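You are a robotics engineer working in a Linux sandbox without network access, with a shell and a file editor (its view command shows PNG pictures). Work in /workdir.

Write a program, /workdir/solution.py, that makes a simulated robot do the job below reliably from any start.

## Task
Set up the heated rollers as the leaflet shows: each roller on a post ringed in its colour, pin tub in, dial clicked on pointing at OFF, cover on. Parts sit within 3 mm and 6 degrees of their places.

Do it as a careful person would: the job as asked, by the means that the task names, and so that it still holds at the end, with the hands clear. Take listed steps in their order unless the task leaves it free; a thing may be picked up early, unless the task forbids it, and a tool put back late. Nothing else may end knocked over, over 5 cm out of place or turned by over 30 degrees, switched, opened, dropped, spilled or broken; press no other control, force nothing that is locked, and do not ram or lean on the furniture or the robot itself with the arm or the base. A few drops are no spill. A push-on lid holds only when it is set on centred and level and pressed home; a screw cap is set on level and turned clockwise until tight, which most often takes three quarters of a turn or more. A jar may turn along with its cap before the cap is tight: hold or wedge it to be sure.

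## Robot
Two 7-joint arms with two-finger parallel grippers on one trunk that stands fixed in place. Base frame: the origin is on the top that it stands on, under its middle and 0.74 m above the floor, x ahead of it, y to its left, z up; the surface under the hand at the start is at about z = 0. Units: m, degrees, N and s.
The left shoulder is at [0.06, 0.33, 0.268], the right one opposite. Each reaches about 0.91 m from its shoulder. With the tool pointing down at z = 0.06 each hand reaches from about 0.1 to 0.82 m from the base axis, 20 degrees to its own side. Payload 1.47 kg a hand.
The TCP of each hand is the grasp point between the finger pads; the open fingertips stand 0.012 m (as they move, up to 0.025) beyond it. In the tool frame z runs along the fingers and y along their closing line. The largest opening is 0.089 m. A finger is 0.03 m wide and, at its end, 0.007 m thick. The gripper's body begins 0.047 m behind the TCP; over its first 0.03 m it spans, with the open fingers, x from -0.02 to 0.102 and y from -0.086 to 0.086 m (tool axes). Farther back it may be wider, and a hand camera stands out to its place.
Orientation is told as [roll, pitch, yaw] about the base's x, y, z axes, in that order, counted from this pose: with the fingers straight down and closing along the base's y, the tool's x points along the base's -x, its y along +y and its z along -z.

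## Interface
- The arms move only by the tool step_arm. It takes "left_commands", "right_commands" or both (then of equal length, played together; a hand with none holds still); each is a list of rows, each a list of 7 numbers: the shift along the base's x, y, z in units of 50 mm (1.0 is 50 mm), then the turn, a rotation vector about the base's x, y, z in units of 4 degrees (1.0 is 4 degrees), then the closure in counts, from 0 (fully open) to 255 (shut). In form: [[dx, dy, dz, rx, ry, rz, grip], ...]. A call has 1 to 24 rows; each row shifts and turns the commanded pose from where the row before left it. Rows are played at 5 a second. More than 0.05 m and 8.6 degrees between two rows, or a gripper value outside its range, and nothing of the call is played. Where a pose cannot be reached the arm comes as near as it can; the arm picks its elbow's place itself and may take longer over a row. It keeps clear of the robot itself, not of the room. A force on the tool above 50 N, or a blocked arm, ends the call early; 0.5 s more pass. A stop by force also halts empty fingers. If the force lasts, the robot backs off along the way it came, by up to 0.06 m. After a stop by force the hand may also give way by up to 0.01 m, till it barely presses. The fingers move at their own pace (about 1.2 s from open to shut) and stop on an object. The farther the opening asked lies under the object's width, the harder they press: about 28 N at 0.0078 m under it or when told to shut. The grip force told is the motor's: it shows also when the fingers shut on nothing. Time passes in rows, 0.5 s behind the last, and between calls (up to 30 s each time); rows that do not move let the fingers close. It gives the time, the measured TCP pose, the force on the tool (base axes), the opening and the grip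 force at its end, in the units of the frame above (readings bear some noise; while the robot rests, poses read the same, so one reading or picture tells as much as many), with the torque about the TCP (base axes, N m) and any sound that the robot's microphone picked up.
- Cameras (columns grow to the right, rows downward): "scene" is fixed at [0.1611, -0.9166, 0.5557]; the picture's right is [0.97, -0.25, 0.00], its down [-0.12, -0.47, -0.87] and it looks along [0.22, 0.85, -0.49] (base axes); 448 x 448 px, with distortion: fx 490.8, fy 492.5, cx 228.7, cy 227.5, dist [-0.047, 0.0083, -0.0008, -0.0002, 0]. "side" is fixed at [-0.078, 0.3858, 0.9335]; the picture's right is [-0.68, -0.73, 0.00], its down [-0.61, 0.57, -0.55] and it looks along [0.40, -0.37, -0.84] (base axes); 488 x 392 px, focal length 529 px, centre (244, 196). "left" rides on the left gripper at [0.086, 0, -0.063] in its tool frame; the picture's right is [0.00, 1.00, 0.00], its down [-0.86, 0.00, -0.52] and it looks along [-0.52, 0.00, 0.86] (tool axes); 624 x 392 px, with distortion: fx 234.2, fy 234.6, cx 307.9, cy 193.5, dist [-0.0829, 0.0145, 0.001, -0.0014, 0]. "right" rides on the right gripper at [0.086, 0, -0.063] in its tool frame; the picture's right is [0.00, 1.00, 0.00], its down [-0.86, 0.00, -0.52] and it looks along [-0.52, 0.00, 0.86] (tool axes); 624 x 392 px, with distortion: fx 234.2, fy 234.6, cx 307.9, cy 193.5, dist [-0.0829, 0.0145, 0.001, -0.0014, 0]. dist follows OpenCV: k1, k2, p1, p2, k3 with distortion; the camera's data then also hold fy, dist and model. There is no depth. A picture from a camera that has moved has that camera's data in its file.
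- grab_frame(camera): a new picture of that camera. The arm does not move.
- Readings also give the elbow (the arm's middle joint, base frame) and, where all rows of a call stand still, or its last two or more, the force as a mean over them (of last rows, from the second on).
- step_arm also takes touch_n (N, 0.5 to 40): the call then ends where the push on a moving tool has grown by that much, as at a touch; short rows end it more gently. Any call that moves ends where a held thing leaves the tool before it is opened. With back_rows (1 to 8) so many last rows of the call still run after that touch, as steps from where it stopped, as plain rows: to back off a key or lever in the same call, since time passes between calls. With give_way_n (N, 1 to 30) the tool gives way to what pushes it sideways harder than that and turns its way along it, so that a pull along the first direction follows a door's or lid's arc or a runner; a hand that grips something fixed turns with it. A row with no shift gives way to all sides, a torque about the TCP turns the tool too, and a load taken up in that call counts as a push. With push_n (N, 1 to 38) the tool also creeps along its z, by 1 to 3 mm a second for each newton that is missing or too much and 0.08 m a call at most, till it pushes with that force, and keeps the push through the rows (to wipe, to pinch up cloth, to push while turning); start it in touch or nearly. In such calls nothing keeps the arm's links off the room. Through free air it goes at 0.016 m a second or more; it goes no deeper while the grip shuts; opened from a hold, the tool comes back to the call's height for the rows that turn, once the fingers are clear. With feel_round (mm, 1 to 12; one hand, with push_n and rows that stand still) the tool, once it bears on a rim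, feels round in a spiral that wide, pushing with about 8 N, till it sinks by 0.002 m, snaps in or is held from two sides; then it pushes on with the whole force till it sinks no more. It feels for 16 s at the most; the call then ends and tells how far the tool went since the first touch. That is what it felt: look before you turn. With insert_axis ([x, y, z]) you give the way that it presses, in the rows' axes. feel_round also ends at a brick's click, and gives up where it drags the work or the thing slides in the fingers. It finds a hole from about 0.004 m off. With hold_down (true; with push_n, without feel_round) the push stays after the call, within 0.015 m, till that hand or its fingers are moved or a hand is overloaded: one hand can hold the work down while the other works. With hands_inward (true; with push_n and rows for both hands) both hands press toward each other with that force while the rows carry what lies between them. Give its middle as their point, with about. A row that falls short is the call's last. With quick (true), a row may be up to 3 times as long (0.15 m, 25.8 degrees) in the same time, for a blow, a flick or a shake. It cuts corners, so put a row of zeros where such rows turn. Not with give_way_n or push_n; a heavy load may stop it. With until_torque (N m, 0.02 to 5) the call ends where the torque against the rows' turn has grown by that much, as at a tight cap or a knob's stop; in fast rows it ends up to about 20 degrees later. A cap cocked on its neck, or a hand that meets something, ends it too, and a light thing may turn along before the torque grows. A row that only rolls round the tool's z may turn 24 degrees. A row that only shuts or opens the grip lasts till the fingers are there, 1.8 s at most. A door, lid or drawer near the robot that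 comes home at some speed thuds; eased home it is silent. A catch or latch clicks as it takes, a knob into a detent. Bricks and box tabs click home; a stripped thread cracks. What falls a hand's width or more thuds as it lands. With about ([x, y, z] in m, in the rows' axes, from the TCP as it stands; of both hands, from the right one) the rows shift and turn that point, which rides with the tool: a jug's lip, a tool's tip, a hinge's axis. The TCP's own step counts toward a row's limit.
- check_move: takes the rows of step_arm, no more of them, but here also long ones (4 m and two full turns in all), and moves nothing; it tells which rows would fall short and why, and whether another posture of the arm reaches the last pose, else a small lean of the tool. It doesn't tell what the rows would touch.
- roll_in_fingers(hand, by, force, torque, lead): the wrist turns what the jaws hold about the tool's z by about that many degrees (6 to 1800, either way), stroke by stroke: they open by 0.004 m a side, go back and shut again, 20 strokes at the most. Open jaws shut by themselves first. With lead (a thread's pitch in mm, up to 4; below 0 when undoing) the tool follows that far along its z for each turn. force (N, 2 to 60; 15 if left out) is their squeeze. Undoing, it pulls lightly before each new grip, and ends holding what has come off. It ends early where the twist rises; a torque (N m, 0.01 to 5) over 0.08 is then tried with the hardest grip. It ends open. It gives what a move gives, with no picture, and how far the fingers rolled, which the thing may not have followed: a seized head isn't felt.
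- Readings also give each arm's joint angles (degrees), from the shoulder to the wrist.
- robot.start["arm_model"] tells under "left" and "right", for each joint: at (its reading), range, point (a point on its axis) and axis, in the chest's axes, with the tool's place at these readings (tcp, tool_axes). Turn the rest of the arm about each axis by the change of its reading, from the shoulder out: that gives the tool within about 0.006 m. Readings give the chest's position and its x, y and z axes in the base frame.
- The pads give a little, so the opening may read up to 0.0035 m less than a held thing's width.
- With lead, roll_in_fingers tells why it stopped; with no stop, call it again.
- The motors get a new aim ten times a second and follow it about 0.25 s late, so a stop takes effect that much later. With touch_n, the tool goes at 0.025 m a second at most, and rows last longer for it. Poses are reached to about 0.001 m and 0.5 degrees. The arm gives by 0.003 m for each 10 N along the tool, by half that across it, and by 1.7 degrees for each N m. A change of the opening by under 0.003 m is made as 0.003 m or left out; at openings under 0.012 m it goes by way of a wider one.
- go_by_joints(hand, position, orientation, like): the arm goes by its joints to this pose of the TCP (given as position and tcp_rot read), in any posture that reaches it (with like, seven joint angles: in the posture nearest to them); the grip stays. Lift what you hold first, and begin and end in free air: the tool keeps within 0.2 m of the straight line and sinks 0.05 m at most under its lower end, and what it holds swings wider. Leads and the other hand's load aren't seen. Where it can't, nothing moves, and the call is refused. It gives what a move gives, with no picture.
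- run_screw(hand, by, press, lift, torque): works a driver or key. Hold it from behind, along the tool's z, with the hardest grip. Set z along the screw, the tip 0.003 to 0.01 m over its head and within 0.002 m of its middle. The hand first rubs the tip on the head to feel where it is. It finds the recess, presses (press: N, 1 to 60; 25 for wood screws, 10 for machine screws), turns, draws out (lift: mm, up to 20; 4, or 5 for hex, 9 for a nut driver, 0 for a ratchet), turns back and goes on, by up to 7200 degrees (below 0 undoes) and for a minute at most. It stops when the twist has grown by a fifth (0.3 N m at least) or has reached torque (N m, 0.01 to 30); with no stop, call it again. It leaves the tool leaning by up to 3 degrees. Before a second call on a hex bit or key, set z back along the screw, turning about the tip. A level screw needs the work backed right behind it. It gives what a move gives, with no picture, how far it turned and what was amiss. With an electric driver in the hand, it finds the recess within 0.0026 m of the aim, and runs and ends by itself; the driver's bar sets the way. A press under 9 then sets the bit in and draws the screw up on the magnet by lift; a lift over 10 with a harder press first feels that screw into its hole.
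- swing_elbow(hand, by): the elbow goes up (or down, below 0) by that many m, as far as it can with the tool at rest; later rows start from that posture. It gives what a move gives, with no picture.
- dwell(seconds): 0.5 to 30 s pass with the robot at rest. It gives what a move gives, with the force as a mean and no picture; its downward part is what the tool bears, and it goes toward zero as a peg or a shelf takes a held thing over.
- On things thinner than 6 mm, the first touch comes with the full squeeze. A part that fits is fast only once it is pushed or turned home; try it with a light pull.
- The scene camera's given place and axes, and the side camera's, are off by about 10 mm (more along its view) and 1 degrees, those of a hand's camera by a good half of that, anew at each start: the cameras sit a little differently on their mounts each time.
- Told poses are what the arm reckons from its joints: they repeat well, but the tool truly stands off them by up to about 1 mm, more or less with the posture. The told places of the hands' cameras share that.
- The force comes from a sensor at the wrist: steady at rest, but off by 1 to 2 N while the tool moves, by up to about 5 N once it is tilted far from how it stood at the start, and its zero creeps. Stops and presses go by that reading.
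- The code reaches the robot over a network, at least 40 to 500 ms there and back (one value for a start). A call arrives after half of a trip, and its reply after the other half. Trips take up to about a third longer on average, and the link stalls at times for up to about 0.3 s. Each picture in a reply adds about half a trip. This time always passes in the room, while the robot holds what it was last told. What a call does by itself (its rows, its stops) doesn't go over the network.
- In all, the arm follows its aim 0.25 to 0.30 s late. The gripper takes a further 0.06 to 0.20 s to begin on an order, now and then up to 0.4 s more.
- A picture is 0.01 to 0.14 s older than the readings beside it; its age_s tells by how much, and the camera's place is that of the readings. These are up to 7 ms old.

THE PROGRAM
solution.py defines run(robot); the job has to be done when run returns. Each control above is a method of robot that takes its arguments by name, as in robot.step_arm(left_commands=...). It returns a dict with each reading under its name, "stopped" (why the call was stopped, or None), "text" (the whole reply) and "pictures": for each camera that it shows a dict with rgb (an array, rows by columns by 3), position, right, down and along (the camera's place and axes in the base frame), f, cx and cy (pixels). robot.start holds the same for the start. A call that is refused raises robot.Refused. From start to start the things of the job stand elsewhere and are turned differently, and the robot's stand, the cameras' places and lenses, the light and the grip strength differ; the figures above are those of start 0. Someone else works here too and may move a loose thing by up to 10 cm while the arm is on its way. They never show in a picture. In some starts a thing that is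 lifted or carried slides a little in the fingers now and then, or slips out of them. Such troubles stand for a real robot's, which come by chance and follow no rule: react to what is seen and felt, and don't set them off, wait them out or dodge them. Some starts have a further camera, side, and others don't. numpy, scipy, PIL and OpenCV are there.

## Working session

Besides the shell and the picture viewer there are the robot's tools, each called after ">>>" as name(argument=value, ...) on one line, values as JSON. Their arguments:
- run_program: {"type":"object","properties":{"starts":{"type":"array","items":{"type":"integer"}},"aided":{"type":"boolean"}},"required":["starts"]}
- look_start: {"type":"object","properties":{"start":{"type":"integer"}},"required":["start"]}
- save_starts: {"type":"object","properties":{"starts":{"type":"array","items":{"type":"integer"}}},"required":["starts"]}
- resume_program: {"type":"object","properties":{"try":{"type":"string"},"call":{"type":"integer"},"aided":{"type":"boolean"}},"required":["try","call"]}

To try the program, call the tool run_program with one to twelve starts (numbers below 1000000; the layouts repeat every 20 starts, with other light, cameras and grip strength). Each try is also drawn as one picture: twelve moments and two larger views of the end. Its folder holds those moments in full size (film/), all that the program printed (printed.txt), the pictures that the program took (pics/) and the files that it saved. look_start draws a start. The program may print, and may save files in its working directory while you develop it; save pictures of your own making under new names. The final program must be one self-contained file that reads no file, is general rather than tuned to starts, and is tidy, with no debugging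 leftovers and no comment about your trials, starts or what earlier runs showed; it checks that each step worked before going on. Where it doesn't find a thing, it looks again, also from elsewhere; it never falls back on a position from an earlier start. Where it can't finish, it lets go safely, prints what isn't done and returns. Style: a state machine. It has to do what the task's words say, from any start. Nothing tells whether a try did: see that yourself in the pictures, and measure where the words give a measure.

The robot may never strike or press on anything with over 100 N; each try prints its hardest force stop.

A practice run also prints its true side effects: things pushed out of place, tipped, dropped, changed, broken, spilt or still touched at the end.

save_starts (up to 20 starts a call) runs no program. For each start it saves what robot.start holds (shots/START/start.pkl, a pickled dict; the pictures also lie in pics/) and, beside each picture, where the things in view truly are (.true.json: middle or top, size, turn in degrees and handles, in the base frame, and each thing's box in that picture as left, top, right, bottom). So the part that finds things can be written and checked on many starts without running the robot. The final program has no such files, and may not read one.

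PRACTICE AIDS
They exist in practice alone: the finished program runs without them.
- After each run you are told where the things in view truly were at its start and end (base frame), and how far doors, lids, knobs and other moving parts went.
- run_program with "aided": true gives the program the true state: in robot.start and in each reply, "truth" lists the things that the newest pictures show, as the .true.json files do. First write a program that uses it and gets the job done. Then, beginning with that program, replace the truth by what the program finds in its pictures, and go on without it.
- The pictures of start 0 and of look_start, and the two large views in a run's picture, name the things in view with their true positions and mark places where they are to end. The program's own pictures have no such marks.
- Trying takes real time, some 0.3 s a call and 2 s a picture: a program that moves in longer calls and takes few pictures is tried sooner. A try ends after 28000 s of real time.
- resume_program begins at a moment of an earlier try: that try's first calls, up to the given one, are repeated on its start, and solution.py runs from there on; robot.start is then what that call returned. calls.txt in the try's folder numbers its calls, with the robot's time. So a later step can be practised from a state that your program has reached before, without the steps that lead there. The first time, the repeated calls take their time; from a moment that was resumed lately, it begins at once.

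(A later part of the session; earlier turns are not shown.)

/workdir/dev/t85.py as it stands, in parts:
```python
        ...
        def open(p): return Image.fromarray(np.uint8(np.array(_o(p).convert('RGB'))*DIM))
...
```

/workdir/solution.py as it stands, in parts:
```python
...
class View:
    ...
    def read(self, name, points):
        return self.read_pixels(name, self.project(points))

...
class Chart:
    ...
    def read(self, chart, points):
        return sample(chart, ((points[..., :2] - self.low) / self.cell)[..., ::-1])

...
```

View /workdir/view/end038.png

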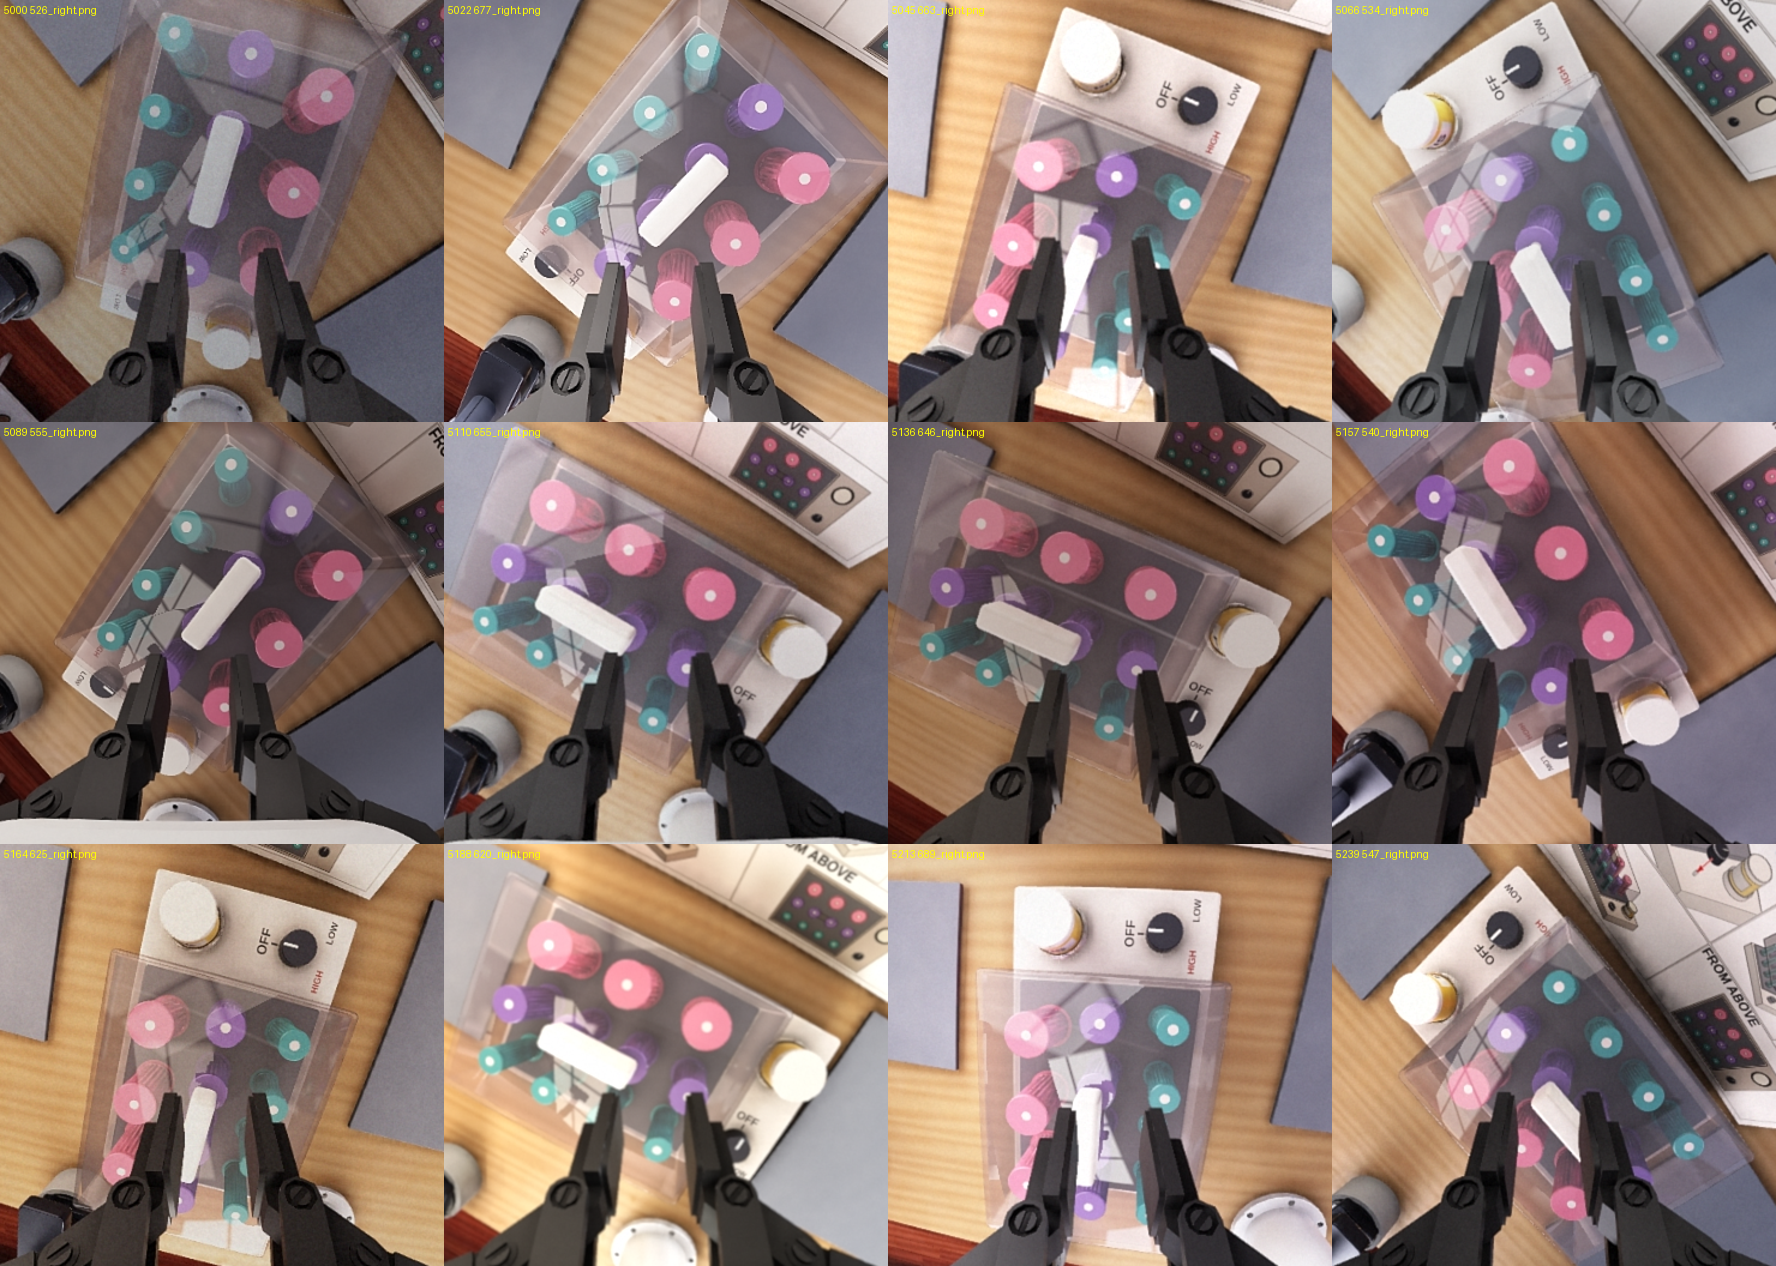

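View /workdir/view/s5136.png

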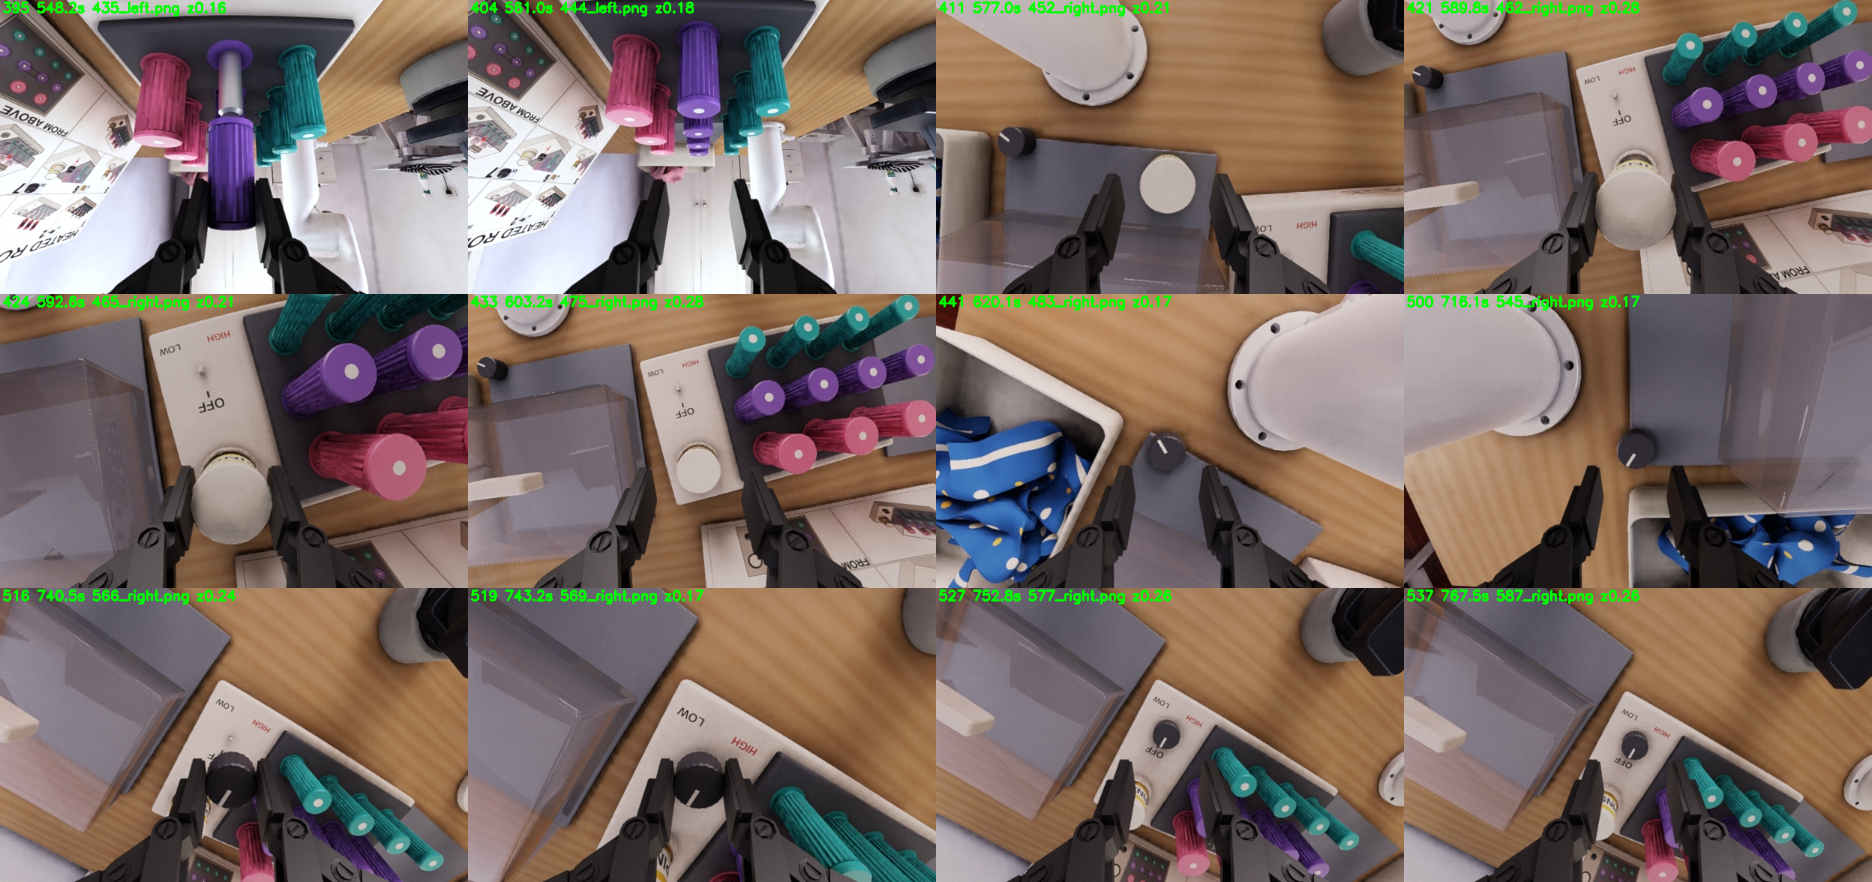

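View /workdir/runs/038_start5022/film.png

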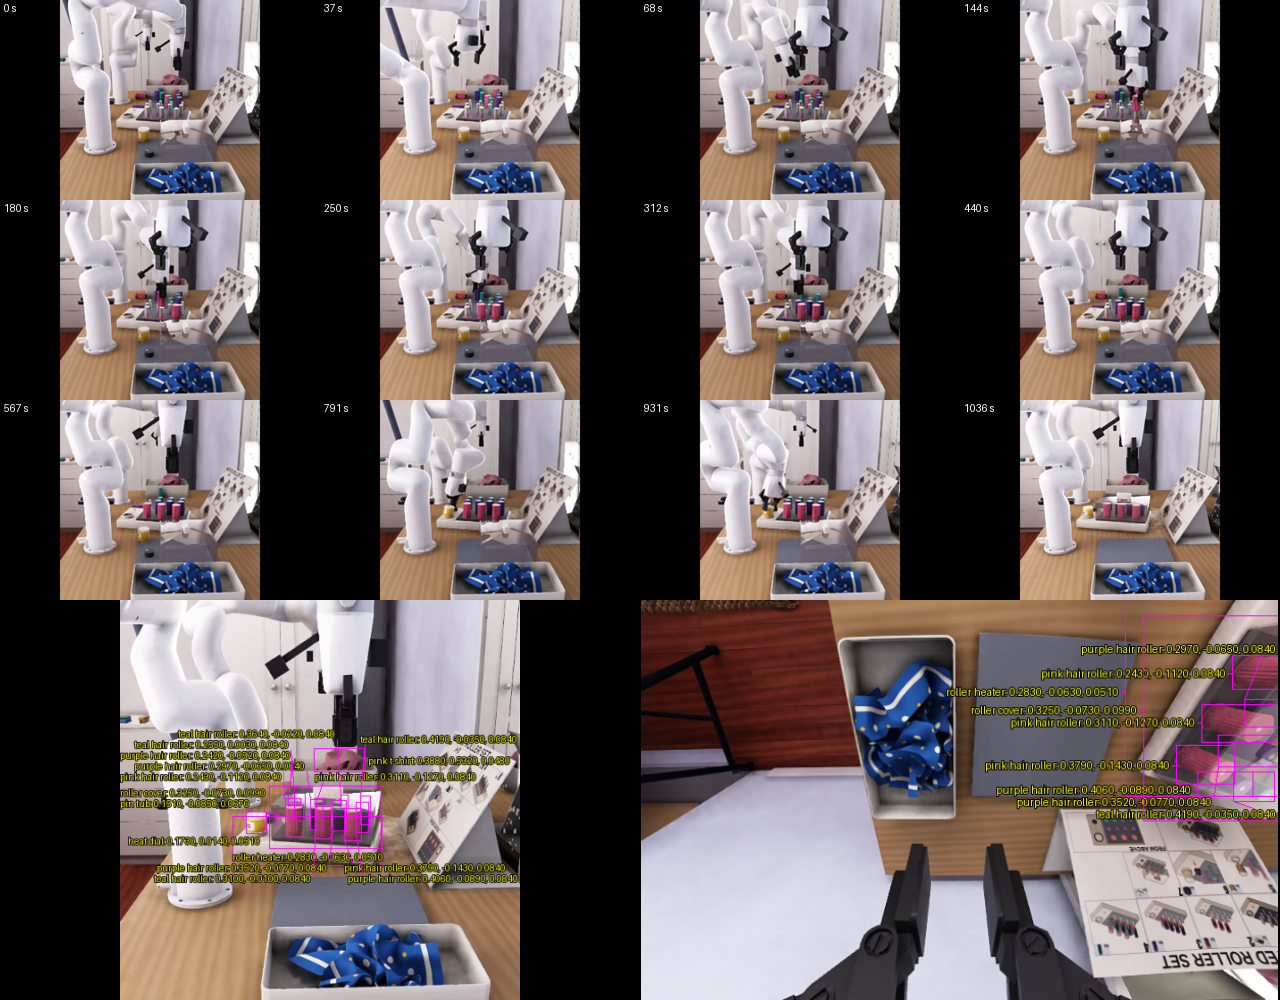

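```bash
cd /workdir && cmp solution.py dev/final_038.py && echo "same as the tested build" && python3 -c "import ast;t=ast.parse(open('solution.py').read());print('run defined:',any(isinstance(n,ast.FunctionDef) and n.name=='run' for n in t.body))"
```

```text
same as the tested build
run defined: True
```

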